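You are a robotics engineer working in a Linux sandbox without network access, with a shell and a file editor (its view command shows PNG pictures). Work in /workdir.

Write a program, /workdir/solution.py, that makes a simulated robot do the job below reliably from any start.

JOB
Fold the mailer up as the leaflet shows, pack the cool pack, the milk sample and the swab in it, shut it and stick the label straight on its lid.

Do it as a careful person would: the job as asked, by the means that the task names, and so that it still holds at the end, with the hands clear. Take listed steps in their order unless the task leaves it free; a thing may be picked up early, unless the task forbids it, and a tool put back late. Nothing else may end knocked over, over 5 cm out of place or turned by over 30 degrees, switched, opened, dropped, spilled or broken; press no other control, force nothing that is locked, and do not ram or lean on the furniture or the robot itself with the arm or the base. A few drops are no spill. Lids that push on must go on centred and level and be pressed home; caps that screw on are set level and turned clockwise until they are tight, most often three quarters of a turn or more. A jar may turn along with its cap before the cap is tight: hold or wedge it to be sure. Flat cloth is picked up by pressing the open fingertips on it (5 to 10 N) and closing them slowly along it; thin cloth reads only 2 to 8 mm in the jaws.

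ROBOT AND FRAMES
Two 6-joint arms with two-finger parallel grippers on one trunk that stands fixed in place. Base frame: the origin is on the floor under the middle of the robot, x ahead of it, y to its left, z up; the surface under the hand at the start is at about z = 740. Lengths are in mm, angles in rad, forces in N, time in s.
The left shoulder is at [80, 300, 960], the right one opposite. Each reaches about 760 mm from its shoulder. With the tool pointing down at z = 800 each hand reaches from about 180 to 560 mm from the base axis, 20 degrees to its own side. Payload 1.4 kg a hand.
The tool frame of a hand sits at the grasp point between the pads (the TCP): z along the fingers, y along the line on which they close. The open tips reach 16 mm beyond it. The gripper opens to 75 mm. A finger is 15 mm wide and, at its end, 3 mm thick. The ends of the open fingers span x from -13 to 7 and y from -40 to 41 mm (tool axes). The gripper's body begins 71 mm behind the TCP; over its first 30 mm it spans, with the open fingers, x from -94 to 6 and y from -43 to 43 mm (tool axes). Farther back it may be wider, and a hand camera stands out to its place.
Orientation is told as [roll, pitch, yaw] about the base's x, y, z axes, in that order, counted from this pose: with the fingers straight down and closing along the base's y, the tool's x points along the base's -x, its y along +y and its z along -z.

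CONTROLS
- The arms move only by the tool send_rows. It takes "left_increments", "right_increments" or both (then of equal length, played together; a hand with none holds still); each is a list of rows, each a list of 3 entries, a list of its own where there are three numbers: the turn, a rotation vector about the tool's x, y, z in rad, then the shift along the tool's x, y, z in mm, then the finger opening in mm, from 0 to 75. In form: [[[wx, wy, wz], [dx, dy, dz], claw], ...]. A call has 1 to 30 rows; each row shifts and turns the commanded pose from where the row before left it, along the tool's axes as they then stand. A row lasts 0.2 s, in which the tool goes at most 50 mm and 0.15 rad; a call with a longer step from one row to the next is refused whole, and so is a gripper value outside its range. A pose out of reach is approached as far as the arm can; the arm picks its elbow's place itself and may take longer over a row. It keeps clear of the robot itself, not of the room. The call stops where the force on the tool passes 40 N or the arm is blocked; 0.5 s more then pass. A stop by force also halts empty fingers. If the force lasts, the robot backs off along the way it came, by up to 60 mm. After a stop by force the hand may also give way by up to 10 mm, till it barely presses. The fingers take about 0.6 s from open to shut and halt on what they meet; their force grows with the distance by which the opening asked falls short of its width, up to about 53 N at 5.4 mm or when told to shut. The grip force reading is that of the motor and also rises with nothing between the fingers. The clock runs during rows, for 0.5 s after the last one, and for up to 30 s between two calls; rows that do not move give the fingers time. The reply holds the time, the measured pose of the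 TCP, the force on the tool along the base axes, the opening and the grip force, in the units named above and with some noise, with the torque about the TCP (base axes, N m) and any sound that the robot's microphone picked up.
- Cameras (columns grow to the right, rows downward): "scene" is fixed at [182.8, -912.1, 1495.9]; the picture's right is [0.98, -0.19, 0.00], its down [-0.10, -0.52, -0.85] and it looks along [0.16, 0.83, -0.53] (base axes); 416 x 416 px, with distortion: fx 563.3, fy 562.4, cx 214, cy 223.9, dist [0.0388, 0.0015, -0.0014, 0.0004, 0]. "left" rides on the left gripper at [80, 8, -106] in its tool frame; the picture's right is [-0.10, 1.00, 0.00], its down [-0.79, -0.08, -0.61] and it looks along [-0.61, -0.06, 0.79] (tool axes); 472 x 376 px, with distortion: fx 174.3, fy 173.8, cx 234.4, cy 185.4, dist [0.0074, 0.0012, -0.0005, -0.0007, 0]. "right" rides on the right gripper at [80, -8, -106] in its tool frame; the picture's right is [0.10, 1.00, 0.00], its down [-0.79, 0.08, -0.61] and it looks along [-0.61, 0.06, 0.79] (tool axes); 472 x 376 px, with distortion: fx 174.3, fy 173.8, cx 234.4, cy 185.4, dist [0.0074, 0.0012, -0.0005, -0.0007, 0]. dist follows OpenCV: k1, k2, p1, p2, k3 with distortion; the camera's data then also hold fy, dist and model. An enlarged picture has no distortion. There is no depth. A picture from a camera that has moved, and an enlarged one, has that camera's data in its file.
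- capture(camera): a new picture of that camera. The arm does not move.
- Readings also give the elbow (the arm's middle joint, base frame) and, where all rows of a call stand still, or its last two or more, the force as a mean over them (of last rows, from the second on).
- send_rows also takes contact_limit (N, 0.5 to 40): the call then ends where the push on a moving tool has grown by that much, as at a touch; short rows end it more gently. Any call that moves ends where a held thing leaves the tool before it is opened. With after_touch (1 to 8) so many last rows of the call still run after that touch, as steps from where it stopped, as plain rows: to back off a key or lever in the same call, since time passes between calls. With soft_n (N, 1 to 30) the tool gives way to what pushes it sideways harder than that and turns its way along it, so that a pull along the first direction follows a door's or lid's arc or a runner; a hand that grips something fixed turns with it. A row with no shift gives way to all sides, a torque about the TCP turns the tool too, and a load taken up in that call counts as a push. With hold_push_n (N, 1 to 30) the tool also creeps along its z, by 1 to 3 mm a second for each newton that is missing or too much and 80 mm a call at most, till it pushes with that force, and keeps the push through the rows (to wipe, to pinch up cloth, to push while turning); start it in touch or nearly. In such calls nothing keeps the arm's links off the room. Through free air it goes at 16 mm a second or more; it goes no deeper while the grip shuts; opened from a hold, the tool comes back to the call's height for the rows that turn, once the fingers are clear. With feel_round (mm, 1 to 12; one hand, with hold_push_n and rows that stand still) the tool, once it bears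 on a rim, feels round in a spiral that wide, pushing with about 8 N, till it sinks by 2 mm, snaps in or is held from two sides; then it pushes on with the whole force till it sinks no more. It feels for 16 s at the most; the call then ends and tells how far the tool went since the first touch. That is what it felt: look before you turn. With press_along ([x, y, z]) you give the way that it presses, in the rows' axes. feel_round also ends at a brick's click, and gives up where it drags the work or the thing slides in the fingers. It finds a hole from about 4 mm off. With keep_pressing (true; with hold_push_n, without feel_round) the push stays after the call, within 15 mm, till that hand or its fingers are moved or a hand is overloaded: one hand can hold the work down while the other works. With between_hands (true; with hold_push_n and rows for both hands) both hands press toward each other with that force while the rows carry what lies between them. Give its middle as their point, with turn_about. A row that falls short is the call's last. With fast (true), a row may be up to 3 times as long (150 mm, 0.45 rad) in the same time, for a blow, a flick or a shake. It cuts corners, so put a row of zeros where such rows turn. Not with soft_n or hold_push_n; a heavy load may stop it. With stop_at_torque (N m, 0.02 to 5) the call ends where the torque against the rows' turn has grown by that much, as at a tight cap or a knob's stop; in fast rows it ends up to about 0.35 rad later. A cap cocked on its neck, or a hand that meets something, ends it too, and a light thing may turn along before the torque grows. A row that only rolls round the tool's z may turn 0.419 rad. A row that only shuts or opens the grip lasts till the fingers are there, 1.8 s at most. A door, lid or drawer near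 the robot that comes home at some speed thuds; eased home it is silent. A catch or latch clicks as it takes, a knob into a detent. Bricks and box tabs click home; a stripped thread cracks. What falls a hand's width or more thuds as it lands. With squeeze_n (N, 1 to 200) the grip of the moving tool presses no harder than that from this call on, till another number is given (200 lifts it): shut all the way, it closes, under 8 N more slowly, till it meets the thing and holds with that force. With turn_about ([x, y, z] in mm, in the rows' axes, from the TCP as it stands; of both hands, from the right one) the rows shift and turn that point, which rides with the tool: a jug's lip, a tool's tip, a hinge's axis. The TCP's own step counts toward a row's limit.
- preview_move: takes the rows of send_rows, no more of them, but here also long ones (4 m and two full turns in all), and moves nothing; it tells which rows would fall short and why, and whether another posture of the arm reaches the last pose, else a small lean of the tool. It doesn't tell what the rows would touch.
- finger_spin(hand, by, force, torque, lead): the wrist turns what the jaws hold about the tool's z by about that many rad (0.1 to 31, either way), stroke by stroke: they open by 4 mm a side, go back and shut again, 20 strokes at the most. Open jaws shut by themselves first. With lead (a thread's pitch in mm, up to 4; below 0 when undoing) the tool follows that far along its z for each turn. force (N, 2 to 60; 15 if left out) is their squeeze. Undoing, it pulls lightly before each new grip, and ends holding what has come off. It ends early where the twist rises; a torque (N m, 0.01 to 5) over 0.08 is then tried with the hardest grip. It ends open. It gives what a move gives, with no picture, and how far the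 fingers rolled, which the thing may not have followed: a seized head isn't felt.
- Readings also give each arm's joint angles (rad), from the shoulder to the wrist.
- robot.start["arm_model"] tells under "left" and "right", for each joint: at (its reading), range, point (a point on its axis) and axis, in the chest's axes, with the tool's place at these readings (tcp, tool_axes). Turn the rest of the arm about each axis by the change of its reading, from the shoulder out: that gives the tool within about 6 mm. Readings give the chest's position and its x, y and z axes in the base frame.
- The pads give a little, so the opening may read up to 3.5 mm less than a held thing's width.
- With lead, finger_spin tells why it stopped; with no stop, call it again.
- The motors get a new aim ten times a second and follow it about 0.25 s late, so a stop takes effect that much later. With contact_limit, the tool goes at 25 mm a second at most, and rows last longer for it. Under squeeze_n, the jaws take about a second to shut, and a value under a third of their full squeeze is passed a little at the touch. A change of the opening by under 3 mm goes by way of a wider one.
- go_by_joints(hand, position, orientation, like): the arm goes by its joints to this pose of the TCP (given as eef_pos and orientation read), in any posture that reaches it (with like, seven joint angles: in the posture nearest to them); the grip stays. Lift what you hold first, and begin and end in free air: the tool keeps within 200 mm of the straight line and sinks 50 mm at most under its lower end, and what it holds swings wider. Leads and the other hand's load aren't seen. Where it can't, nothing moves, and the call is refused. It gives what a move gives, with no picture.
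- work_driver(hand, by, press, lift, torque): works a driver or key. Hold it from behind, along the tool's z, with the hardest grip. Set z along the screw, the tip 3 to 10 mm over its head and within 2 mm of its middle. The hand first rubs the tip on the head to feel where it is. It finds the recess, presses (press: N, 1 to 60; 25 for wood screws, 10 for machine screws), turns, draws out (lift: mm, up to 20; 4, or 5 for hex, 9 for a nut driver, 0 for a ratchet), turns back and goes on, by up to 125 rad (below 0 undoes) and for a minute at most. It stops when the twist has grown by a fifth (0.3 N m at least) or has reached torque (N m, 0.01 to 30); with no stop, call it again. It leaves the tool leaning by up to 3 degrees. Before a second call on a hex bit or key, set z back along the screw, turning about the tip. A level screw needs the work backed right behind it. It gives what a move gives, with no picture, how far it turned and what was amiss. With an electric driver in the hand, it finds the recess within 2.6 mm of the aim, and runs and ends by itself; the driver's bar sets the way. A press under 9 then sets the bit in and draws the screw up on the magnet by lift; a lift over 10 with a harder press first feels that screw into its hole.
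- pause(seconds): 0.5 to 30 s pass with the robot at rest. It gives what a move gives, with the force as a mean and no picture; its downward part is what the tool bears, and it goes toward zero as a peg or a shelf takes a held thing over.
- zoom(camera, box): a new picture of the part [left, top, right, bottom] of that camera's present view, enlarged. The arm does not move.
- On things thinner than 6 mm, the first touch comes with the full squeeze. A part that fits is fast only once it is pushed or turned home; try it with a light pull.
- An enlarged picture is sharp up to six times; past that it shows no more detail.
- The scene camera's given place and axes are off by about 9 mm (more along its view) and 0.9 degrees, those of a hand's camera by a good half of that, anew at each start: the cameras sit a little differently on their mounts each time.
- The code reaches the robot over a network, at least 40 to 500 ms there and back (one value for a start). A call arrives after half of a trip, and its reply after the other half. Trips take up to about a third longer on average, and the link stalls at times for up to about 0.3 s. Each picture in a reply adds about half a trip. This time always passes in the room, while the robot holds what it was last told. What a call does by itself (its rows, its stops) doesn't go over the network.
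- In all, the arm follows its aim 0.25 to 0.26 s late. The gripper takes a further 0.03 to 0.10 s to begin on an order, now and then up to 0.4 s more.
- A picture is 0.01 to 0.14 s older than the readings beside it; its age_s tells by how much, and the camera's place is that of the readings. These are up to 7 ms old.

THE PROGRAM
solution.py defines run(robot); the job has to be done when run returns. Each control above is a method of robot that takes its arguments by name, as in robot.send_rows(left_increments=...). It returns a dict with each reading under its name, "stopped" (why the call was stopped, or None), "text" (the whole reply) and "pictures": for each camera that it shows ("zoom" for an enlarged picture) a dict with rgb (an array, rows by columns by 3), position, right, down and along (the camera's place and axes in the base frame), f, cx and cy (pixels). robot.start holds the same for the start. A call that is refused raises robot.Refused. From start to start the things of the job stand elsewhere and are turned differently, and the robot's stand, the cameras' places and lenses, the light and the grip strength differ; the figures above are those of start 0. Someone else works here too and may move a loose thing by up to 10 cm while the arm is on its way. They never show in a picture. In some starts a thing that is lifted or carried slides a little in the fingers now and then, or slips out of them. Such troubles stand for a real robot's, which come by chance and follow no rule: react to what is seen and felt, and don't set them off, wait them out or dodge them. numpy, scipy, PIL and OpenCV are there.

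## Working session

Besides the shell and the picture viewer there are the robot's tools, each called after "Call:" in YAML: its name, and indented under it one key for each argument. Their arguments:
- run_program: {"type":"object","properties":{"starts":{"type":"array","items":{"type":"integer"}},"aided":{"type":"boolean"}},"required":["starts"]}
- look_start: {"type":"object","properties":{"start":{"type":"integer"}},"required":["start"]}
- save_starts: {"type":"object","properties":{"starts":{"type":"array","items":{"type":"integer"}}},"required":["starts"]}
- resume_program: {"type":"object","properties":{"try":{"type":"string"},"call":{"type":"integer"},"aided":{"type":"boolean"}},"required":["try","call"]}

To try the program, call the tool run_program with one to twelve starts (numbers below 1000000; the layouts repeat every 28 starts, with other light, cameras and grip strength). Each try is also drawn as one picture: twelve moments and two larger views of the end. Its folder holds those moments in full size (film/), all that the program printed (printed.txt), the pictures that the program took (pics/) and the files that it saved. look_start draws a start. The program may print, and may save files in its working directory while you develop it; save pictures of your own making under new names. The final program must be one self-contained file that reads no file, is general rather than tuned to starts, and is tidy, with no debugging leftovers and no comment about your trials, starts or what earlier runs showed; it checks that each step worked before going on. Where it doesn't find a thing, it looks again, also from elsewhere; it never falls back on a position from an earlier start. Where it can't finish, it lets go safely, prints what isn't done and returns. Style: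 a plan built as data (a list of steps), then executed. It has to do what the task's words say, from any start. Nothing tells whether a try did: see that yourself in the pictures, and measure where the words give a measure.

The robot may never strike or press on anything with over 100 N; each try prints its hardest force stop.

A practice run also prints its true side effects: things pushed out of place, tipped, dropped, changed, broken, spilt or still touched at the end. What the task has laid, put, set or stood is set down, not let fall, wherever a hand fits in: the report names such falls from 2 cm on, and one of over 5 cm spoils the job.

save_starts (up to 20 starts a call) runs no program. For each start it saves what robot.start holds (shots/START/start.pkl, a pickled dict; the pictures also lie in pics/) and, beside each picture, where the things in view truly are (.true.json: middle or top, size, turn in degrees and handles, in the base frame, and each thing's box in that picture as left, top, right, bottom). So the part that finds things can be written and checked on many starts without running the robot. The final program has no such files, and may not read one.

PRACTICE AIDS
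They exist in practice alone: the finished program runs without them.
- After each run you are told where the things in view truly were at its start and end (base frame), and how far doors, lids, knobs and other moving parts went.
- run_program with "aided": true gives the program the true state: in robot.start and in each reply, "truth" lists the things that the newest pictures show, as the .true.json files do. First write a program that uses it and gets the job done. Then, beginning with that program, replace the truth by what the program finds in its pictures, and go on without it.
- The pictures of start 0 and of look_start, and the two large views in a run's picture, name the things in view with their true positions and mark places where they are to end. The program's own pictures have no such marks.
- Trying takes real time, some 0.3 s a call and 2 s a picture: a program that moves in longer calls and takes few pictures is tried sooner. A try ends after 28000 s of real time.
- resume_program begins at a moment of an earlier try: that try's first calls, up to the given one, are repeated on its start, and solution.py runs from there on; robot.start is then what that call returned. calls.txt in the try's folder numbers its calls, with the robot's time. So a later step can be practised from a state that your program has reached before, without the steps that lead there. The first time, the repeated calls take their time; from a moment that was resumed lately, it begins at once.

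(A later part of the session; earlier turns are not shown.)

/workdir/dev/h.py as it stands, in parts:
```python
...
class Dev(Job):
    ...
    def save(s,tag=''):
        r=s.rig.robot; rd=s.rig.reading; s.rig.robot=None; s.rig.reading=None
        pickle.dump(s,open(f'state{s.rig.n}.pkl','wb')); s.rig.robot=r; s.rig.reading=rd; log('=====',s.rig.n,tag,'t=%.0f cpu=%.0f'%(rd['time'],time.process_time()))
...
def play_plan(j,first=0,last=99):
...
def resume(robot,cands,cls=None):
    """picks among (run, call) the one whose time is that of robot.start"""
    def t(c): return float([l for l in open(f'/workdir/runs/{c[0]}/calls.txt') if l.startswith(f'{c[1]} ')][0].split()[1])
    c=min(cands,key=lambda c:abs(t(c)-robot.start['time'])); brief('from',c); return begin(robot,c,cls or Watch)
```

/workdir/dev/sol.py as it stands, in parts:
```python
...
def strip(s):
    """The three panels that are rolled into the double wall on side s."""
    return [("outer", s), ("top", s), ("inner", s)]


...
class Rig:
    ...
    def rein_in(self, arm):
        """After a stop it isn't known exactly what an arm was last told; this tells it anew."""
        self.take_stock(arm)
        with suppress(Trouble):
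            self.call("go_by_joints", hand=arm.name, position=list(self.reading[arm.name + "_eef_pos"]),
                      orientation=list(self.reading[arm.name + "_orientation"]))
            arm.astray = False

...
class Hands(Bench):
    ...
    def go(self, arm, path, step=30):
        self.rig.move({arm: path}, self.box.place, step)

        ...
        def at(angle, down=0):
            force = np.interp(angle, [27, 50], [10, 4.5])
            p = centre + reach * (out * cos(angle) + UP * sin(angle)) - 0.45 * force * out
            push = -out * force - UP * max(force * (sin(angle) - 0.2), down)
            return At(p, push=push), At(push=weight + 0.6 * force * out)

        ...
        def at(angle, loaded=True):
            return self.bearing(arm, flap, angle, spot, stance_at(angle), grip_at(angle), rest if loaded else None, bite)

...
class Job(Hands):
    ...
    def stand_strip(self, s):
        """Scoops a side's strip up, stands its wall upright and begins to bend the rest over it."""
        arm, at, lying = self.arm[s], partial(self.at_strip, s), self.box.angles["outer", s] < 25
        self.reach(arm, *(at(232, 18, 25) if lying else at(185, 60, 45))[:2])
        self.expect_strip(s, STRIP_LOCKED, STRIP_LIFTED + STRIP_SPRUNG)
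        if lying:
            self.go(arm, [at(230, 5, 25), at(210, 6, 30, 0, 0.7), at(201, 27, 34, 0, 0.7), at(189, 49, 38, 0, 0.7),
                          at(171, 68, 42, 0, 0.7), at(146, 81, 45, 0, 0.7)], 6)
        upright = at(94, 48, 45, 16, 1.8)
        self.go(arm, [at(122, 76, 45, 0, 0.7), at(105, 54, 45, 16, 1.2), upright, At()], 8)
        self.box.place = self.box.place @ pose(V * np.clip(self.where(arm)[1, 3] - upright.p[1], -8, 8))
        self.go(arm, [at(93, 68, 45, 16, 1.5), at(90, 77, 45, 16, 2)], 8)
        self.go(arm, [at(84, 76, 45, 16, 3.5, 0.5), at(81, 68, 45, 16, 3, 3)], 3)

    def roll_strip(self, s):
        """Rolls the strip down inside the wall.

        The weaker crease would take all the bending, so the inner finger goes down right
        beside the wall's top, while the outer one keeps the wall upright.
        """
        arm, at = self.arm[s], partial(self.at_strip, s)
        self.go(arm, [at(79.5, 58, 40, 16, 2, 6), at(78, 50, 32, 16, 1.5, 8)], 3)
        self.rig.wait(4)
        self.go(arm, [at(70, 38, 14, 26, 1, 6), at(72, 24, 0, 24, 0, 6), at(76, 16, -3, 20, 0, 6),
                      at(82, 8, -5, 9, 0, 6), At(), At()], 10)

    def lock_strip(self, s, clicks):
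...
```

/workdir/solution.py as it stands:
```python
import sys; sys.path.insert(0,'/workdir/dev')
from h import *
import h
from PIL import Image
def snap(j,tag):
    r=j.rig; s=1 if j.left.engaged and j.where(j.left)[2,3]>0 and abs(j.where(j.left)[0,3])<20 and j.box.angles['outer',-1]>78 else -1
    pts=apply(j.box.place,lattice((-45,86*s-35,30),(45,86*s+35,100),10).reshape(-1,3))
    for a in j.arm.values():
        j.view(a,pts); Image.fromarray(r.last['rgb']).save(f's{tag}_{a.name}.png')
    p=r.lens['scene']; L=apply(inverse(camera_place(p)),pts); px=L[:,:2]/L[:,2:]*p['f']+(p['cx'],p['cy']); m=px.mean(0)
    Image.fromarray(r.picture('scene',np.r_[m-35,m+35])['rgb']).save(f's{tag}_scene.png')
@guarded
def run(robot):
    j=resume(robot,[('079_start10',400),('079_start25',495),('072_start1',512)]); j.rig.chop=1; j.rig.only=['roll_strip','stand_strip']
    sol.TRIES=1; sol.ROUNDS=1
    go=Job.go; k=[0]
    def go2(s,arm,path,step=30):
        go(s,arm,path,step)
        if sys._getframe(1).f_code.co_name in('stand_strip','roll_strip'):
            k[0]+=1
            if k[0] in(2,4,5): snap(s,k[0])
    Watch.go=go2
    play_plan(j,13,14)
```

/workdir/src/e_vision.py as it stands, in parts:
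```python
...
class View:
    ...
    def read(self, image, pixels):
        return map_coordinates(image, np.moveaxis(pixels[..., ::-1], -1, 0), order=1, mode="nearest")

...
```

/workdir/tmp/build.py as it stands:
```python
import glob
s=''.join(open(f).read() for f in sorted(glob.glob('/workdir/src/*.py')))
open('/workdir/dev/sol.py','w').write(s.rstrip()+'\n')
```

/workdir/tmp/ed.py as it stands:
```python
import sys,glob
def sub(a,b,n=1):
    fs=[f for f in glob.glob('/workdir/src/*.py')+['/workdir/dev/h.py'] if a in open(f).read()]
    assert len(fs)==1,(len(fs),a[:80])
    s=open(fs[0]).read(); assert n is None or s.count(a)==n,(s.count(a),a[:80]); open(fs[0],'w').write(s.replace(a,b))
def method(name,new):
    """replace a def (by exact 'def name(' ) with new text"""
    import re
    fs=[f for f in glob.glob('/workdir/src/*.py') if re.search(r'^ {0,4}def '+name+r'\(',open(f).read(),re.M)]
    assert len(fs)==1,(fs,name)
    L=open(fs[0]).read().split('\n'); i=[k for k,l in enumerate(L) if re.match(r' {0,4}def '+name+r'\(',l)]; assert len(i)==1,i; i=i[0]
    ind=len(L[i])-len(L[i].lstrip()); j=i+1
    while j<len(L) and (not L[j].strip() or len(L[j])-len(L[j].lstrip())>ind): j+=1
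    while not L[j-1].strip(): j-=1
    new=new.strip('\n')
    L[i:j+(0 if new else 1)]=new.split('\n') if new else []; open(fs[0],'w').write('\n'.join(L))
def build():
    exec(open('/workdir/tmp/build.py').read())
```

View /tmp/m.png

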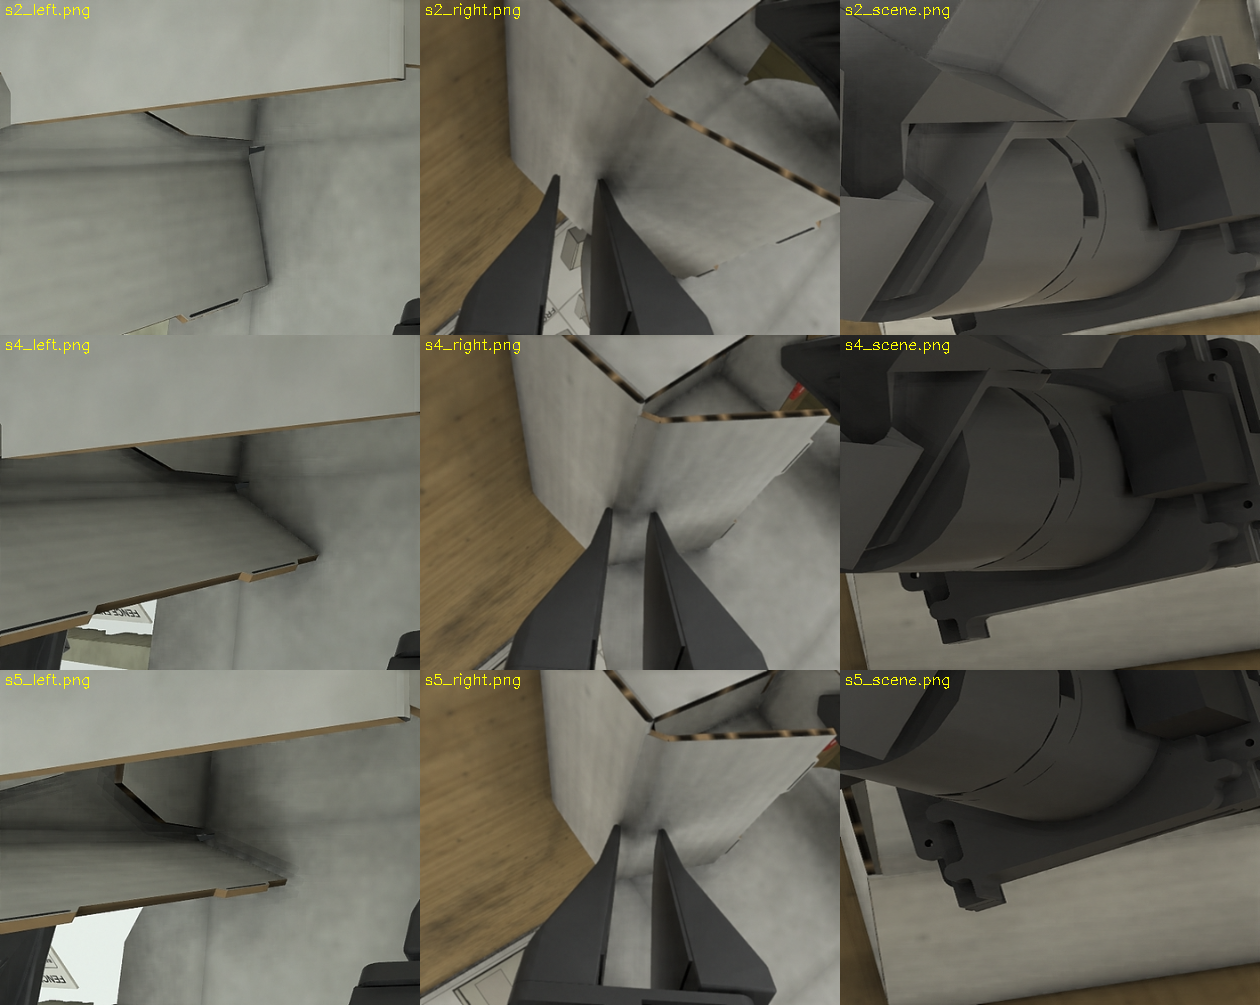

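```bash
cd /workdir; cd runs/080*; python -c "
from PIL import Image
a=Image.open('s5_right.png'); b=Image.open('s5_left.png'); print(a.size,b.size)
w,h=a.size
o=Image.new('RGB',(1400,560)); o.paste(a.crop((w*.25,0,w*.9,h*.65)).resize((700,560),Image.LANCZOS),(0,0)); o.paste(b.crop((0,h*.15,w*.75,h*.9)).resize((700,560),Image.LANCZOS),(700,0))
import numpy as np
x=np.array(o)/255.; Image.fromarray((255*(x**.6)).astype('uint8')).save('/tmp/m.png')"; cat /workdir/runs/080*/calls.txt | tail -32 | cut -c1-160
```

```text
(472, 376) (472, 376)
421 792.3 s send_rows
422 793.9 s send_rows
423 795.6 s send_rows
424 797.0 s send_rows
425 798.1 s send_rows
426 798.6 s zoom
427 799.4 s zoom
428 800.2 s zoom
429 802.1 s send_rows
430 803.6 s send_rows
431 805.2 s send_rows
432 806.8 s send_rows
433 807.2 s zoom
434 808.0 s zoom
435 808.8 s zoom
436 811.4 s send_rows
437 813.1 s send_rows
438 814.9 s send_rows
439 815.3 s zoom
440 816.4 s zoom
441 817.2 s zoom
442 822.5 s pause
443 824.2 s send_rows
444 826.8 s send_rows
445 828.9 s send_rows
446 831.7 s send_rows
447 832.9 s go_by_joints
448 833.4 s preview_move
449 837.0 s send_rows
450 838.1 s go_by_joints
451 838.7 s preview_move
452 842.1 s send_rows
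```

View /tmp/m.png

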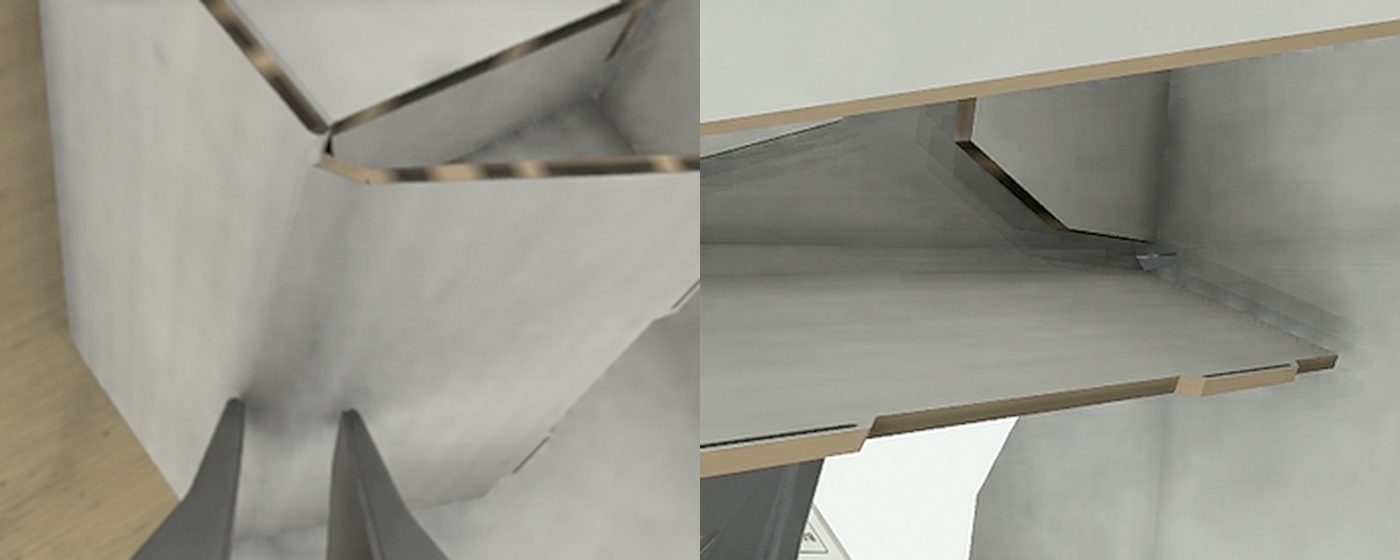

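```bash
cd /workdir/tmp; cat > e.py <<'EOF'
from ed import *
sub("""        self.go(arm, [at(84, 76, 45, 16, 3.5, 0.5), at(81, 68, 45, 16, 3, 3)], 3)
""","""        self.go(arm, [at(84, 76, 45, 16, 3, 0.5), at(81, 70, 45, 17, 2.5, 2.5), at(81, 67, 45, 24, 2, 3)], 3)
""")
sub("""[at(79.5, 58, 40, 16, 2, 6), at(78, 50, 32, 16, 1.5, 8)]""","""[at(80, 59, 42, 24, 1.5, 6), at(79, 51, 32, 18, 1.5, 8)]""")
build()
EOF
python e.py; cd ..; cat > dev/roll.py <<'EOF'
import sys; sys.path.insert(0,'/workdir/dev')
from h import *
@guarded
def run(robot):
    j=resume(robot,[('079_start10',400),('079_start25',495),('072_start1',512),('079_start8',453),('079_start0',602)]); j.rig.chop=1; j.rig.only=['roll_strip','stand_strip']
    sol.TRIES=1; sol.ROUNDS=1
    play_plan(j,13,15)
EOF
cp dev/roll.py solution.py
```

```text
(no output)
```

Call:
resume_program:
  try: "079_start10"
  call: 400
  aided: true

```text
start 10: the program ran to its end; ended at 840 s after 45 calls; force stops 1, the hardest at 47 N; side effects: none; picture: runs/081_start10/film.png
truly, at the start (base frame, mm): mailer middle [320.0, -18.0, 741.0], turned -105.0 degrees; cool pack middle [420.0, 240.0, 750.0], turned 73.0 degrees; mailer inside top [324.0, -19.0, 743.0], turned -105.0 degrees; milk sample middle [519.0, 135.0, 757.0], turned -55.0 degrees; swab middle [599.0, 239.0, 748.0], turned -113.0 degrees; label middle [535.0, -385.0, 815.0], turned -75.0 degrees; mailer right outer wall middle [289.0, -135.0, 741.0], turned to -0.0 degrees (shut 90.0, open 0.0); mailer right wall top middle [280.0, -168.0, 741.0], turned to 0.0 degrees (shut 90.0, open 0.0); mailer right back ear middle [376.0, -150.0, 741.0], turned to 0.0 degrees (shut 90.0, open 0.0); mailer right inner wall middle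 [271.0, -200.0, 741.0], turned to 0.0 degrees (shut 90.0, open 0.0); mailer right front ear middle [206.0, -105.0, 741.0], turned to -0.0 degrees (shut 90.0, open 0.0); mailer back wall middle [407.0, -41.0, 741.0], turned to -0.0 degrees (shut 90.0, open 0.0); mailer front wall middle [234.0, 5.0, 741.0], turned to 0.0 degrees (shut 90.0, open 0.0); mailer right lid wing middle [466.0, -163.0, 741.0], turned to 0.0 degrees (shut 90.0, open 0.0); mailer left front ear middle [264.0, 115.0, 741.0], turned to -0.0 degrees (shut 90.0, open 0.0); mailer lid middle [492.0, -64.0, 741.0], turned to -0.0 degrees (shut 90.0, open 0.0)
truly, at the end (base frame, mm): mailer middle [366.0, 17.0, 741.0], turned -96.0 degrees; cool pack middle [406.0, 339.0, 750.0], turned 1.0 degrees; mailer inside top [370.0, 16.0, 743.0], turned -96.0 degrees; milk sample middle [523.0, 262.0, 757.0], turned -54.0 degrees; swab middle [599.0, 239.0, 748.0], turned -113.0 degrees; label middle [535.0, -385.0, 815.0], turned -75.0 degrees; mailer left inner wall middle [384.0, 203.0, 752.0], turned to 13.3 degrees (shut 90.0, open 0.0); mailer left lid wing middle [449.0, 111.0, 860.0], turned to 0.1 degrees (shut 90.0, open 0.0); mailer right lid wing middle [430.0, -92.0, 860.0], turned to -1.3 degrees (shut 90.0, open 0.0); mailer left wall top middle [381.0, 171.0, 742.0], turned to 4.5 degrees (shut 90.0, open 0.0); mailer left front ear middle [342.0, 109.0, 771.0], turned to 85.0 degrees (shut 90.0, open 0.0); mailer right wall top middle [357.0, -71.0, 803.0], turned to 80.4 degrees (shut 90.0, open 0.0); mailer left outer wall middle [378.0, 138.0, 742.0], turned to 0.5 degrees (shut 90.0, open 0.0); mailer left back ear middle [411.0, 105.0, 773.0], turned to 79.9 degrees (shut 90.0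, open 0.0); mailer right outer wall middle [357.0, -74.0, 772.0], turned to 89.6 degrees (shut 90.0, open 0.0); mailer right back ear middle [394.0, -74.0, 774.0], turned to 89.7 degrees (shut 90.0, open 0.0)
truly, parts that move: mailer right outer wall turns from 90 (shut) to 0 (open) degrees: -0 at the start, -2.2 to 90.5 on the way, 89.6 at the end; mailer right wall top turns from 90 (shut) to 0 (open) degrees: 0 at the start, 0 to 99.5 on the way, 80.4 at the end; mailer right back ear turns from 90 (shut) to 0 (open) degrees: 0 at the start, 0 to 92.4 on the way, 89.7 at the end; mailer right inner wall turns from 90 (shut) to 0 (open) degrees: 0 at the start, 0 to 101 on the way, 98.8 at the end; mailer right front ear turns from 90 (shut) to 0 (open) degrees: -0 at the start, -0 to 92.6 on the way, 89.5 at the end; mailer back wall turns from 90 (shut) to 0 (open) degrees: -0 at the start, -0 to 91.6 on the way, 83.4 at the end; mailer front wall turns from 90 (shut) to 0 (open) degrees: 0 at the start, 0 to 90.5 on the way, 90.3 at the end; mailer right lid wing turns from 90 (shut) to 0 (open) degrees: 0 at the start, -1.3 to 0.3 on the way, -1.3 at the end
```

```bash
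cd /workdir; grep -E "strip|heard|hold_back|TROUB|END" runs/081*/log.txt | grep -vE "\[-?[0-9]+ -?(1[0-9][0-9]|2[0-9][0-9]) " | cut -c1-150
```

```text
410 hold_back l[22 96 37]e[-2 -1 -0]d34g2.0 | t1 lbe=76
424 stand_strip r[-4 -96 55]e[4 6 11]g15.8 | M(3,8,-1) lbe=78
425 stand_strip r[-4 -96 55]e[4 6 11]g15.8 | M(3,8,-1) 
427 stand_strip r[-9 -97 74]e[-1 0 0]g15.7 | M(2,2,-1) ro=89
428 stand_strip r[-10 -91 73]e[-2 -0 0]g15.7 | M(1,2,-2) rt=9 ri=23
429 stand_strip r[-9 -86 69]e[-1 2 3]g16.4 | M(1,3,-2) rt=25 ri=32
430 stand_strip r[-9 -88 65]e[-1 3 5]d12g24.0 | M(1,3,-2) rt=29
431 hold_back l[30 95 42]e[3 5 2]g2.0 | M(2,3,-2) 
432 roll_strip r[-8 -85 58]e[-0 6 6]d26g24.2 | M(2,3,-2) rt=59
434 roll_strip r[-8 -84 51]e[-0 4 3]d29g18.4 | M(3,4,-2) rt=100
436 roll_strip r[-12 -82 23]e[0 0 0]g15.4 | M(1,2,-2) rt=71 rbe=92 ri=101 rfe=93
## TROUBLE 436 sol.Trouble: a move ended early (stopped in row 10 (right hand): the force on the tool passed its limit at 47 N (the readings are from 
 !! ['heard: click, click']
## END cpu3 floor=0 front=90 back=83 lid=-1 tuck=-0 lfe=85 lbe=80 lw=0 lo=0 lt=4 li=13 rfe=90 rbe=90 rw=-1 ro=90 rt=80 ri=99 cool(7.9,324.9,6.7) milk(
```

```bash
cd /workdir/tmp; cat > e.py <<'EOF'
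from ed import *
sub("""        self.go(arm, [at(70, 38, 14, 26, 1, 6), at(72, 24, 0, 24, 0, 6), at(76, 16, -3, 20, 0, 6),
                      at(82, 8, -5, 9, 0, 6), At(), At()], 10)
""","""        with suppress(Trouble):
            self.go(arm, [at(70, 38, 14, 26, 1, 6), at(72, 24, 0, 24, 0, 6), at(76, 13, -3, 21, 0, 5), At(),
                          at(79, 11, -5, 16, 0, 5), at(82, 8, -5, 9, 0, 5), At(), At()], 10)
""")
build()
EOF
python e.py; cd ..; awk '/^## 21 shut/{f=1} f{print} /TROUBLE/{if(f) exit}' runs/079_start0/log.txt | cut -c1-190; echo; awk '/^## 2 lift/{f=1} f{print}' runs/079_start4/log.txt | grep -vE "carry|inspect" | head -40 | cut -c1-170; grep -B4 -A3 "out of reach" runs/079_start9/log.txt runs/079_start12/log.txt -h | cut -c1-220
```

```text
## 21 shut the lid @ 602
605 back_up r[72 -10 44]e[1 -2 0] | 
609 shut_lid l[-37 -9 65]e[12 -1 12]d34g65.6 r[72 -10 45]e[1 -2 1] | M(-109,-9,7) back=91 lid=85 tuck=47
611 back_off r[92 -9 45]e[1 -1 1] | M(-109,-9,7) 
612 lift_off l[-48 -5 105]e[1 3 2]g66.3 | M(-116,-7,7) lid=52
## 618 look UNSURE (115.7,-7.8,-7.3) drift116 lid=52 tuck=46 | err back-9 lid+45 tuck+39 lfe-9 lbe+9 rfe-8 FIX
## TROUBLE 618 sol.Trouble: the lid stands at only 52 degrees @ check:1667 < shut_lid:1955 < perform:2004

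## 2 lift the front wall off the table @ 186
## 200 carried cool pack (300.0,340.0,180.0) err (1.8,2.3,-0.1) tilt 0
## 214 carried milk sample (560.0,320.0,90.0) err (-2.9,1.9,-135.1) tilt 0
## 214 slide to (330.0,15.0,35.0)
217 press l[0 106 3]e[0 -0 1] | 
220 press r[1 -106 4]e[1 0 2] | 
 !! ['stopped in row 21 (right hand): the force on the tool passed its limit at 40 N (the readings are from after the stop); the commanded pose is now the measured one']
221 slide l[29 88 6]e[0 0 0] r[138 -96 13]e[0 0 0] | M(61,-13,19) 
## TROUBLE 221 sol.Trouble: a move ended early (stopped in row 21 (right hand): the force on the tool passed its limit at 40 N (the readings are from after the stop); the
222 release l[41 104 60]e[1 -1 -2] | M(61,-13,19) 
223 release r[154 -105 65]e[-2 -4 -4] | M(61,-13,19) 
## 231 look UNSURE (-53.6,32.0,-18.9) drift62 | err FIX
## 231 slide to (330.0,15.0,35.0)
234 press l[-0 108 3]e[-0 2 1] | 
237 press r[0 -107 4]e[0 -1 2] | 
238 slide l[8 103 2]e[-6 3 1] r[33 -111 6]e[-13 -1 4]d16 | M(15,-4,4) 
## 246 look (-0.1,-0.8,0.1) drift11 | err 
## 246 slide to (330.0,15.0,35.0)
249 press l[-1 108 2]e[-1 2 0] | 
252 press r[-1 -106 5]e[-1 -0 3] | 
253 slide l[0 107 2]e[-4 2 0] r[9 -105 5]e[-11 0 3]d14 | M(2,1,1) 
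## 261 look (0.2,-0.7,0.0) drift9 | err 
## 261 slide to (330.0,15.0,35.0)
264 press l[1 109 2]e[1 3 0] | 
267 press r[1 -105 5]e[1 1 3] | 
268 slide l[1 109 3]e[-2 3 1] r[7 -105 5]e[-9 0 3] | 
## 276 look (-0.3,-0.5,-0.2) drift7 | err 
## 276 slide to (330.0,15.0,35.0)
279 press l[-1 110 2]e[-1 4 -0] | 
282 press r[-0 -107 4]e[-0 -1 2] | 
283 slide l[-1 109 2]e[-4 3 -0] r[2 -106 5]e[-11 -1 4]d13 | 
## 291 look (0.0,-1.2,0.1) drift6 | err 
## 291 slide to (330.0,15.0,35.0)
294 press l[-3 108 2]e[-3 2 -0] | 
297 press r[2 -107 4]e[2 -1 3] | 
298 slide l[-2 108 2]e[-4 1 -0] r[3 -105 5]e[-10 -0 3]d12 | 
## 306 look (0.1,-1.1,0.1) drift6 | err 
## 306 slide to (330.0,15.0,35.0)
309 press l[-3 108 1]e[-3 2 -0] | 
312 press r[-0 -106 4]e[-0 -0 2] | 
212 prise r[-82 -51 3]e[3 -1 1]d37g60.7 l[24 9 -2]e[-1 4 -2]d28 | 
213 prise r[-73 -51 31]e[5 -1 -1]d33g60.6 l[24 9 -2]e[-1 4 -3]d28 | front=35
214 prise r[-60 -50 48]e[4 0 -2]d14g59.8 l[27 9 -2]e[2 4 -3]d26 | front=55
215 prise r[-98 -51 50]e[1 -1 -0]g59.9 l[28 9 -2]e[3 4 -2]d27 | front=24
 !! ['right hand out of reach, approached as far as the arm can: row 2 (row 2: the arm would meet the other arm; short by 5.0 mm and 0.0 rad)']
## TROUBLE 216 sol.Trouble: a move ended early (out of reach) @ play:677 < move:655 < move:67 < go:1349 < lift_off:1365 < prise:1438 < lift_front:1682 < perform:2004
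217 let_go r[-98 -50 60]e[0 -0 0]g74.8 | 
 !! ['right hand out of reach, approached as far as the arm can: row 2 (row 2: the arm would meet the other arm; short by 14.0 mm and 0.0 rad)']
219 release l[33 31 52]e[0 1 -1] | 
## 227 look (1.2,0.1,0.1) drift2 front=24 | err 
===== 227 before 3 t=300 cpu=31
--
445 lock_strip r[-9 -87 74]e[-1 -1 -2]g22.0 | M(-3,1,-3) ri=97
446 lock_strip r[-8 -85 67]e[0 1 0]g3.6 | M(-3,1,-3) 
447 lock_strip r[-12 -87 61]e[-4 -2 -1]d36g3.6 | M(-4,1,-3) rt=84
449 hold_back l[27 74 41]e[-2 -0 2]g1.9 | M(-2,-1,-4) lbe=103
 !! ['left hand out of reach, approached as far as the arm can: row 7 (row 7: the arm would meet the other arm; short by 8.0 mm and 0.0 rad)']
450 release l[11 71 65]e[0 0 0]g24.1 | M(-3,-2,-4) lbe=87
## TROUBLE 450 sol.Trouble: a move ended early (out of reach) @ play:677 < move:655 < move:67 < go:1349 < release:1378 < close_side:1860 < perform:2004
451 let_go l[12 72 65]e[1 1 0]g39.9 | M(-3,-2,-4) 
 !! ['left hand out of reach, approached as far as the arm can: row 2 (row 2: the arm would meet the other arm; short by 14.0 mm and 0.0 rad)']
455 travel l[-0 186 150]e[-0 1 0]g39.9 | M(-3,-1,-4) back=84
## 460 look (0.6,1.9,0.2) drift3 ro=90 rt=84 ri=96 | err lbe+12 lt+9 
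===== 460 before 14 t=730 cpu=61
--
472 lock_strip r[-8 -87 76]e[-0 -1 -0]g22.4 | M(-6,1,-7) 
473 lock_strip r[-9 -86 68]e[-1 -0 1]g2.6 | M(-6,1,-7) 
474 lock_strip r[-12 -87 62]e[-4 -2 -0]d31g2.6 | M(-6,1,-7) ri=88 rt=91
476 hold_back l[32 75 39]e[1 -1 0]g2.2 | M(-1,-1,-8) lbe=104
 !! ['left hand out of reach, approached as far as the arm can: row 7 (row 7: the arm would meet the other arm; short by 6.0 mm and 0.0 rad)']
477 release l[14 74 65]e[0 0 0]g23.9 | M(-2,-2,-8) lbe=88
## TROUBLE 477 sol.Trouble: a move ended early (out of reach) @ play:677 < move:655 < move:67 < go:1349 < release:1378 < close_side:1860 < perform:2004
478 let_go l[14 74 65]e[0 0 -0]g40.0 | M(-2,-2,-8) 
 !! ['left hand out of reach, approached as far as the arm can: row 2 (row 2: the arm would meet the other arm; short by 14.0 mm and 0.0 rad)']
482 travel l[-1 186 150]e[-1 1 -0]g40.0 | M(-2,-2,-8) back=84
## 487 look (1.2,1.3,-0.3) drift2 ro=90 rt=91 ri=88 | err lbe+11 
## 487 slide to (370.0,15.0,0.0)
```

Call:
resume_program:
  try: "079_start10"
  call: 400
  aided: true

```text
start 10: the program ran to its end; ended at 853 s after 51 calls; force stops 0; side effects: none; picture: runs/082_start10/film.png
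truly, at the start (base frame, mm): mailer middle [320.0, -18.0, 741.0], turned -105.0 degrees; cool pack middle [420.0, 240.0, 750.0], turned 73.0 degrees; mailer inside top [324.0, -19.0, 743.0], turned -105.0 degrees; milk sample middle [519.0, 135.0, 757.0], turned -55.0 degrees; swab middle [599.0, 239.0, 748.0], turned -113.0 degrees; label middle [535.0, -385.0, 815.0], turned -75.0 degrees; mailer right outer wall middle [289.0, -135.0, 741.0], turned to -0.0 degrees (shut 90.0, open 0.0); mailer right wall top middle [280.0, -168.0, 741.0], turned to 0.0 degrees (shut 90.0, open 0.0); mailer right back ear middle [376.0, -150.0, 741.0], turned to 0.0 degrees (shut 90.0, open 0.0); mailer right inner wall middle [271.0, -200.0, 741.0], turned to 0.0 degrees (shut 90.0, open 0.0); mailer right front ear middle [206.0, -105.0, 741.0], turned to -0.0 degrees (shut 90.0, open 0.0); mailer back wall middle [407.0, -41.0, 741.0], turned to -0.0 degrees (shut 90.0, open 0.0); mailer front wall middle [234.0, 5.0, 741.0], turned to 0.0 degrees (shut 90.0, open 0.0); mailer right lid wing middle [466.0, -163.0, 741.0], turned to 0.0 degrees (shut 90.0, open 0.0); mailer left front ear middle [264.0, 115.0, 741.0], turned to -0.0 degrees (shut 90.0, open 0.0); mailer lid middle [492.0, -64.0, 741.0], turned to -0.0 degrees (shut 90.0, open 0.0)
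truly, at the end (base frame, mm): mailer middle [364.0, 12.0, 741.0], turned -97.0 degrees; cool pack middle [406.0, 339.0, 750.0], turned 1.0 degrees; mailer inside top [368.0, 12.0, 743.0], turned -97.0 degrees; milk sample middle [523.0, 262.0, 757.0], turned -54.0 degrees; swab middle [599.0, 239.0, 748.0], turned -113.0 degrees; label middle [535.0, -385.0, 815.0], turned -75.0 degrees; mailer right lid wing middle [421.0, -98.0, 860.0], turned to -1.3 degrees (shut 90.0, open 0.0); mailer left inner wall middle [388.0, 198.0, 752.0], turned to 13.3 degrees (shut 90.0, open 0.0); mailer left lid wing middle [446.0, 104.0, 860.0], turned to 0.1 degrees (shut 90.0, open 0.0); mailer left wall top middle [383.0, 166.0, 742.0], turned to 4.5 degrees (shut 90.0, open 0.0); mailer right wall top middle [353.0, -75.0, 802.0], turned to 92.5 degrees (shut 90.0, open 0.0); mailer left front ear middle [343.0, 105.0, 771.0], turned to 85.1 degrees (shut 90.0, open 0.0); mailer left outer wall middle [379.0, 133.0, 742.0], turned to 0.3 degrees (shut 90.0, open 0.0); mailer left back ear middle [410.0, 95.0, 773.0], turned to 88.8 degrees (shut 90.0, open 0.0); mailer right outer wall middle [352.0, -78.0, 772.0], turned to 89.5 degrees (shut 90.0, open 0.0); mailer right back ear middle [388.0, -79.0, 773.0], turned to 89.5 degrees (shut 90.0, open 0.0)
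truly, parts that move: mailer right outer wall turns from 90 (shut) to 0 (open) degrees: -0 at the start, -0.7 to 90.4 on the way, 89.5 at the end; mailer right wall top turns from 90 (shut) to 0 (open) degrees: 0 at the start, 0 to 99.4 on the way, 92.5 at the end; mailer right back ear turns from 90 (shut) to 0 (open) degrees: 0 at the start, 0 to 91 on the way, 89.5 at the end; mailer right inner wall turns from 90 (shut) to 0 (open) degrees: 0 at the start, 0 to 98.6 on the way, 86.8 at the end; mailer right front ear turns from 90 (shut) to 0 (open) degrees: -0 at the start, -0 to 90.9 on the way, 89.5 at the end; mailer back wall turns from 90 (shut) to 0 (open) degrees: -0 at the start, -0 to 91 on the way, 84.7 at the end; mailer front wall turns from 90 (shut) to 0 (open) degrees: 0 at the start, 0 to 90.5 on the way, 90.2 at the end; mailer right lid wing turns from 90 (shut) to 0 (open) degrees: 0 at the start, -2.5 to 0.3 on the way, -1.3 at the end
```

```bash
cd /workdir; grep -E "strip|heard|hold_back|TROUB|END|!!" runs/082*/log.txt | grep -vE "\[-?[0-9]+ -?(1[0-9][0-9]|2[0-9][0-9]) " | cut -c1-150 | tail -n +7
```

```text
430 stand_strip r[-9 -86 65]e[-1 5 5]d13g23.9 | M(-6,2,-4) rt=32
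431 hold_back l[25 94 41]e[0 3 1]g1.7 | M(-6,2,-3) 
432 roll_strip r[-9 -84 58]e[-1 6 6]d26g24.3 | M(-6,2,-3) rt=57
 !! ['stopped in row 2 (right hand): the held thing left the tool; the commanded pose is now the measured one']
 !! ['stopped in row 1 (right hand): the held thing left the tool; the commanded pose is now the measured one']
435 roll_strip r[-7 -85 51]e[1 3 3]d29g18.0 | M(-4,3,-3) rt=99 ri=31
 !! ['heard: click, click']
437 roll_strip r[-5 -87 11]e[3 -1 0]g10.7 | M(-1,2,-1) rt=82 ri=99
438 lock_strip r[-9 -89 72]e[-1 -3 -4]g21.4 | M(-3,0,-3) ri=97
439 lock_strip r[-9 -88 67]e[-1 -3 0]g3.5 | M(-3,0,-3) 
440 lock_strip r[-14 -91 58]e[-6 -6 -4]d25g3.5 | M(-4,0,-3) rt=92 ri=87
442 hold_back l[27 74 41]e[1 -1 2]g1.7 | M(-4,-2,-4) lbe=105
 !! ['left hand out of reach, approached as far as the arm can: row 4 (row 4: the arm would meet the other arm; short by 8.0 mm and 0.0 rad)']
## TROUBLE 443 sol.Trouble: a move ended early (out of reach) @ play:677 < move:655 < move:67 < go:1349 < release:1378 < close_side:1861 < perform:200
 !! ['left hand out of reach, approached as far as the arm can: row 2 (row 2: the arm would meet the other arm; short by 14.0 mm and 0.0 rad)']
## END cpu4 floor=0 front=90 back=85 lid=-0 tuck=-0 lfe=85 lbe=89 lw=0 lo=0 lt=4 li=13 rfe=90 rbe=90 rw=-1 ro=90 rt=92 ri=87 cool(0.7,329.7,8.3) milk(
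```

```bash
cd /workdir; grep -h "^edge" runs/079*/brief.txt | cut -c1-40 | tr '\n' ';'; echo; awk '/^## 2 lift/{f=1} f{print}' runs/079_start4/log.txt | grep -E "prise|press|TROUB" | tail -n +21 | head -24 | cut -c1-140; echo == 12; awk '/^## 487 slide/{f=1} f{print} /^## 565/{exit}' runs/079_start12/log.txt | grep -v "carry" | cut -c1-170; echo == 14; awk '/^## 4 fold/{f=1} f{print} /UNSURE/{exit}' runs/079_start14/log.txt | grep -v "carry" | cut -c1-150; echo == 5; grep -B6 "TROUBLE 501" runs/079_start5/log.txt | cut -c1-150
```

```text
edge 200.0 leaflet (670.0,55.0,0.0) cool;edge 200.0 leaflet (685.0,-100.0,0.0) co;edge 205.0 leaflet (680.0,25.0,0.0) cool;edge 250.0 leaflet (715.0,150.0,4.0) coo;edge 195.0 leaflet (685.0,20.0,0.0) cool;edge 255.0 leaflet (730.0,-45.0,0.0) coo;edge 260.0 leaflet (735.0,-20.0,-4.0) co;edge 145.0 leaflet (620.0,50.0,0.0) cool;edge 150.0 leaflet (625.0,-110.0,0.0) co;edge 260.0 leaflet (725.0,-155.0,0.0) co;edge 260.0 leaflet (725.0,-25.0,0.0) coo;edge 300.0 leaflet (780.0,-85.0,0.0) coo;
344 prise r[-35 -42 39]e[43 8 7]g60.0 l[19 8 -2]e[-6 3 -3]d37 | 
345 prise r[-100 -52 32]e[-1 -2 -0]g60.0 l[22 7 -1]e[-3 2 -2]d38 | 
346 prise r[-92 -51 2]e[-2 -1 -0]g60.1 | 
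347 prise r[-86 -51 3]e[-0 -0 1]d43g61.1 l[19 8 -2]e[-6 3 -3]d37 | 
348 prise r[-35 -43 40]e[43 8 7]g60.0 l[19 8 -2]e[-6 3 -2]d37 | 
349 prise r[-100 -50 33]e[-1 0 0]g60.0 l[22 6 -2]e[-3 1 -2]d38 | 
350 prise r[-98 -51 2]e[-8 -1 -1]d14g60.2 | 
351 prise r[-86 -52 4]e[-0 -2 1]d43g60.7 l[19 8 -3]e[-6 3 -3]d37 | 
352 prise r[-35 -43 42]e[43 7 9]g59.5 l[19 8 -3]e[-6 3 -3]d37 | 
353 prise r[-101 -52 35]e[-2 -2 1]g59.5 l[22 6 -1]e[-3 1 -2]d38 | 
354 prise r[-90 -50 2]e[0 -0 1]g59.5 | 
355 prise r[-86 -51 2]e[-1 -1 1]d43g60.6 l[18 8 -2]e[-7 3 -3]d37 | 
356 prise r[-35 -42 37]e[42 8 5]g60.2 l[18 8 -2]e[-7 3 -3]d37 | 
357 prise r[-100 -51 32]e[-1 -1 0]g60.2 l[21 7 -2]e[-4 2 -3]d37 | 
358 prise r[-90 -50 3]e[0 0 0]g60.1 | 
359 prise r[-86 -51 4]e[-1 -1 1]d43g60.8 l[18 8 -2]e[-7 3 -3]d37 | 
360 prise r[-36 -42 41]e[42 8 8]g59.9 l[18 8 -2]e[-7 3 -3]d37 | 
361 prise r[-99 -50 34]e[0 0 1]g59.9 l[21 6 -2]e[-4 1 -2]d38 | 
## TROUBLE 369 sol.Trouble: the front still lies on the table @ check_raised:1676 < lift_front:1683 < perform:2004
378 press l[-4 105 1]e[-4 -1 -1] | 
381 press r[0 -106 4]e[0 -0 2] | 
393 press l[20 6 -2]e[-5 1 -2]d39 | 
396 prise r[-89 -49 2]e[1 1 -0]g59.7 | 
397 prise r[-86 -50 3]e[-0 0 1]d42g60.6 l[17 8 -3]e[-8 3 -3]d37 | 
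== 12
## 487 slide to (370.0,15.0,0.0)
490 press l[1 108 2]e[1 2 0] | M(11,7,-10) lw=-2
 !! ['stopped in row 7 (right hand): the force on the tool passed its limit at 40 N (the readings are from after the stop); the commanded pose is now the measured one']
## TROUBLE 492 sol.Trouble: a move ended early (stopped in row 7 (right hand): the force on the tool passed its limit at 40 N (the readings are from after the stop); the 
493 release l[0 118 60]e[-1 -1 -1] | M(11,7,-10) 
## 501 look (0.4,-0.5,0.3) drift14 | err lbe+11 rfe-4 
## 504 inspect cool pack (-2.7,-1.0,-180.0) moved 1
## 515 carried cool pack (280.0,400.0,0.0) err (1.4,0.4,180.0) tilt 0
## 518 inspect milk sample (3.0,-0.9,-49.0) moved 7
## 529 carried milk sample (560.0,200.0,0.0) err (-2.7,-0.7,49.0) tilt 0
## 529 slide to (370.0,15.0,0.0)
 !! ['stopped in row 23 (left hand): the force on the tool passed its limit at 40 N (the readings are from after the stop); the commanded pose is now the measured one']
531 travel l[4 106 94]e[0 0 0] | lid=-2
## TROUBLE 531 sol.Trouble: a move ended early (stopped in row 23 (left hand): the force on the tool passed its limit at 40 N (the readings are from after the stop); the 
## 539 look (-0.9,0.6,-0.5) drift1 | err lbe+11 rfe-5 
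===== 539 before 14 t=982 cpu=66
## 14 roll the left side over its ears @ 539
542 pinch r[-61 -35 38]e[-0 -0 0]g2.6 | 
543 close_side r[-62 -35 37]e[-1 -0 -1]d15g2.6 | M(-1,-1,-1) 
546 stand_strip l[-8 150 81]e[0 3 -1] | M(-1,-1,-1) li=45 lt=20 lo=28
547 stand_strip l[-8 99 47]e[0 -2 3]g15.7 | M(-1,-1,-1) li=131 lt=17 lo=18
548 stand_strip l[-11 93 75]e[-3 -4 1]g15.7 | M(-1,1,-1) li=68 lt=8 lo=12
549 stand_strip l[-15 84 63]e[-7 -4 -2]g15.7 | M(-1,1,-1) 
550 roll_strip l[-12 75 54]e[-4 -11 7]d23g14.7 | M(-1,1,-2) lfe=95
552 roll_strip l[-10 83 10]e[-2 -3 -1]d13g7.9 | t1 M(-3,1,-2) lo=4 lbe=85 lfe=47
553 lock_strip l[-9 87 25]e[-1 0 -1]g21.1 | t1 M(-3,1,-2) lfe=37
554 lock_strip l[-13 86 5]e[-5 -1 -2]g15.0 | M(-3,1,-2) lfe=26
555 lock_strip l[-8 87 24]e[-0 0 -2]g21.0 | M(-3,1,-2) lfe=22
556 lock_strip l[-21 88 3]e[-13 1 -4]g14.7 | M(-3,1,-2) li=66 lfe=17
557 lock_strip l[-7 87 26]e[1 0 -0]g20.4 | M(-3,2,-1) lfe=14
558 lock_strip l[-28 89 0]e[-20 2 -7]d14g14.4 | M(-3,2,-1) lfe=4 front=88
559 lock_strip l[-8 86 24]e[0 -0 -2]g20.7 | M(-3,2,-1) 
560 lock_strip l[-26 88 1]e[-18 1 -6]g14.2 | M(-2,2,-1) 
561 lock_strip l[-8 86 75]e[0 -0 -1]g22.1 | M(-2,2,-1) 
## 565 look (-2.4,2.3,0.2) drift3 lo=3 lt=8 li=66 | err lfe+81 lbe+14 lo+28 lt+13 li-57 rfe-5 FIX
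== 14
## 4 fold the left front ear in @ 191
## 194 inspect cool pack (-5.3,0.8,-179.6) moved 2
## 205 carried cool pack (420.0,380.0,0.0) err (-4.1,-1.2,-179.4) tilt 0
## 205 slide to (370.0,15.0,0.0)
208 press l[-1 110 2]e[-1 4 0] | 
211 press r[-2 -105 2]e[-2 1 -0] | 
212 slide l[5 83 3]e[4 -5 1] r[-131 -74 1]e[4 2 -1] | M(-77,22,-16) 
## 220 look UNSURE (19.0,-12.5,-21.2) drift23 | err FIX
== 5
497 prise r[5 -187 2]e[5 3 0]g60.1 | 
498 prise r[4 -183 3]e[4 2 0]d27g61.0 l[2 23 1]e[2 3 0]d14 | 
499 prise r[4 -175 34]e[4 2 -0]d25g60.8 l[2 23 1]e[2 3 0]d13 | rt=16 ri=16
500 prise r[4 -163 54]e[4 -1 1]d13g59.9 l[2 24 0]e[2 4 -0] | ro=5 rt=26 ri=20
 !! ['stopped in row 4 (left hand): the force on the tool passed its limit at 40 N (the readings are from after the stop); the commanded pose is now t
501 prise r[2 -173 54]e[0 0 0]g60.1 l[0 21 2]e[0 0 0] | M(-2,2,-0) ro=0 rt=8 ri=5
## TROUBLE 501 sol.Trouble: a move ended early (stopped in row 4 (left hand): the force on the tool passed its limit at 40 N (the readings are from af
```

```bash
cd /workdir; grep -n -A22 "^def seek_mailer" src/e_vision.py; cat > tmp/pr.py <<'EOF'
import glob,re,sys,collections
for f in sorted(glob.glob('/workdir/runs/07[29]*/log.txt'))+sorted(sum([glob.glob(f'/workdir/runs/{d}*/log.txt') for d in sys.argv[1:]],[])):
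    step=None; out=collections.OrderedDict(); L=open(f).read().split('\n')
    for i,l in enumerate(L):
        m=re.match(r'## (\d+) [a-z].* @ ',l)
        if m and 'TROUBLE' not in l: step=int(m[1])
        m=re.match(r'\d+ prise ([lr])\[(\S+) (\S+) (\S+)\]e\[(\S+) (\S+) (\S+)\](?:d(\d+))?g\S+ [lr]\[',l)
        if m and re.match(r'\d+ prise [lr]\S+ \S+ \S+ \S+ \S+ \|',L[i-1]):
            n=re.match(r'\d+ prise [lr]\[(\S+) (\S+) (\S+)\]e\[(\S+) (\S+) (\S+)\]',L[i+1]); z0=re.match(r'\d+ prise [lr]\[(\S+) (\S+) (\S+)\]',L[i-1])[3]
            if n:
                e=abs(int(n[4 if step==2 else 5])); out.setdefault(step,[]).append(f"{z0}{m[4]}{'+' if e<15 else '.'}")
    print(f.split('/')[-2][:3]+f.split('start')[1][:2].strip('/').rjust(3),' | '.join(f'#{k} '+' '.join(v) for k,v in out.items())[:230])
EOF
python tmp/pr.py
```

```text
250:def seek_mailer(box, views, far, step):
251-    """Where within far mm the mailer's outline fits best."""
252-    shifts = lattice((-far, -far, -far / 4), (far, far, far / 4), 1)[::step, ::step, ::step // 2].reshape(-1, 3)
253-    places = np.tile(box.place, (len(shifts), 1, 1))
254-    places[:, :2, 3] += shifts[:, :2]
255-    places[:, :3, :3] = Rotation.from_rotvec(shifts[:, 2:] * UP, degrees=True).as_matrix() @ box.place[:3, :3]
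256-    scores = sum(outline_fit(view, box.edges(view.eye), places @ inverse(box.place), step) for view in views)
257-    return Mailer(places[scores.argmax()], box.angles)
258-
259-
260-def swivel_to_blank(view, box):
261-    """Turns a camera that may be off by some degrees till the blank's outline fits roughly."""
262-    turns = np.tile(np.eye(4), (1089, 1, 1))
263-    turns[:, :3, :3] = Rotation.from_rotvec(1.6 * lattice((-5, -5, -4), (5, 5, 4), 1).reshape(-1, 3), degrees=True).as_matrix()
264-    scores = outline_fit(view, box.edges(view.eye), view.place @ turns @ inverse(view.place), 7)
265-    view.move_to(view.place @ inverse(turns[scores.argmax()]))
266-
267-
268-FINGERTIPS = np.array([(4.6, -39.75, 15.5), (4.6, 39.75, 15.5)])
269-
270-
271-def find_fingertips(view, mount):
272-    """The pixels of the two open fingertips, seen against card."""
072  0 #2 22. 23+ | #7 24+ | #9 23+ | #11 33+ 34+ | #12 23+
072  1 #2 12+ 12+ | #7 23+ | #9 11+ | #11 33+ | #12 12+ 12+
072 10 #2 14. 12. 24+ | #7 22+ | #9 33+ | #11 11+ 12+ | #12 34+ 34+ 34+
072 12 
072 19 #2 12. 22. 33+ | #7 23+ | #9 23+ | #11 12+ 23+ | #12 22+ 23+
072 22 #2 01. 12+ | #7 34+ | #9 34+ | #11 34+ 34+ | #12 23+
072 25 #2 23. 34. 56. 23+ | #7 12+ | #9 23+ | #11 23. 12+ 22+ | #12 55. 44+
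072  4 
072  6 
072  9 #2 12. 12. 23+ | #7 02+ | #9 24+ | #11 01+ 10+ | #12 12+ 13+
079  0 #2 22+ 23+ | #7 23+ | #9 23+ | #11 22+ 12+ | #12 33+
079 10 #2 12. 13+ | #7 23+ | #9 24+ | #11 12+ | #12 33+
079 12 #2 12. 12. 22. 02. 12. 11. 11+ | #7 12+ | #9 23+ | #11 22. 23+ 45+ | #12 12+
079 14 #2 -01. 02. 13+ | #7 33+ | #9 01+ | #11 23+ 22+ 33+ | #12 01+ 01+
079 18 #2 12. 02+ | #7 12+ | #9 -01+ | #11 23+ | #12 22+ 12+
079 22 #2 12+ 12+ | #7 45+ | #9 24+ | #11 45+ | #12 33+
079 25 #2 12. 34. 513. 24. 34. 13. 23. 45. 23. 34. 23+ | #7 12+ | #9 35+ | #11 13. 11+ 21+ | #12 35. 45+ 45. 35+
079  4 #2 22. 23. 24. 22. 34. 23. 22. 24. 23. 33. 23. 23. 24. 23. 44.
079  5 #2 -10+ -11+ | #7 23+ | #9 02+ 12. 27. 14. 26. | #11 33. 23. 44. 33+ | #12 22+ 23+
079  6 #2 22. 12+ | #7 45+ 46. 49. 48. 57. | #9 23+ | #11 34+ 34+ 56+ | #12 33+ 32+
079  8 #2 13. 22. 13. 11. 12. 11. 02. 13. 11. 02. 01+ 01+ | #7 23+ | #9 12+ | #11 22+ | #12 00+ -00+
079  9 #2 13. 13+ | #7 02+ | #9 24+ | #11 11. 12+ | #12 12+ 12+
```

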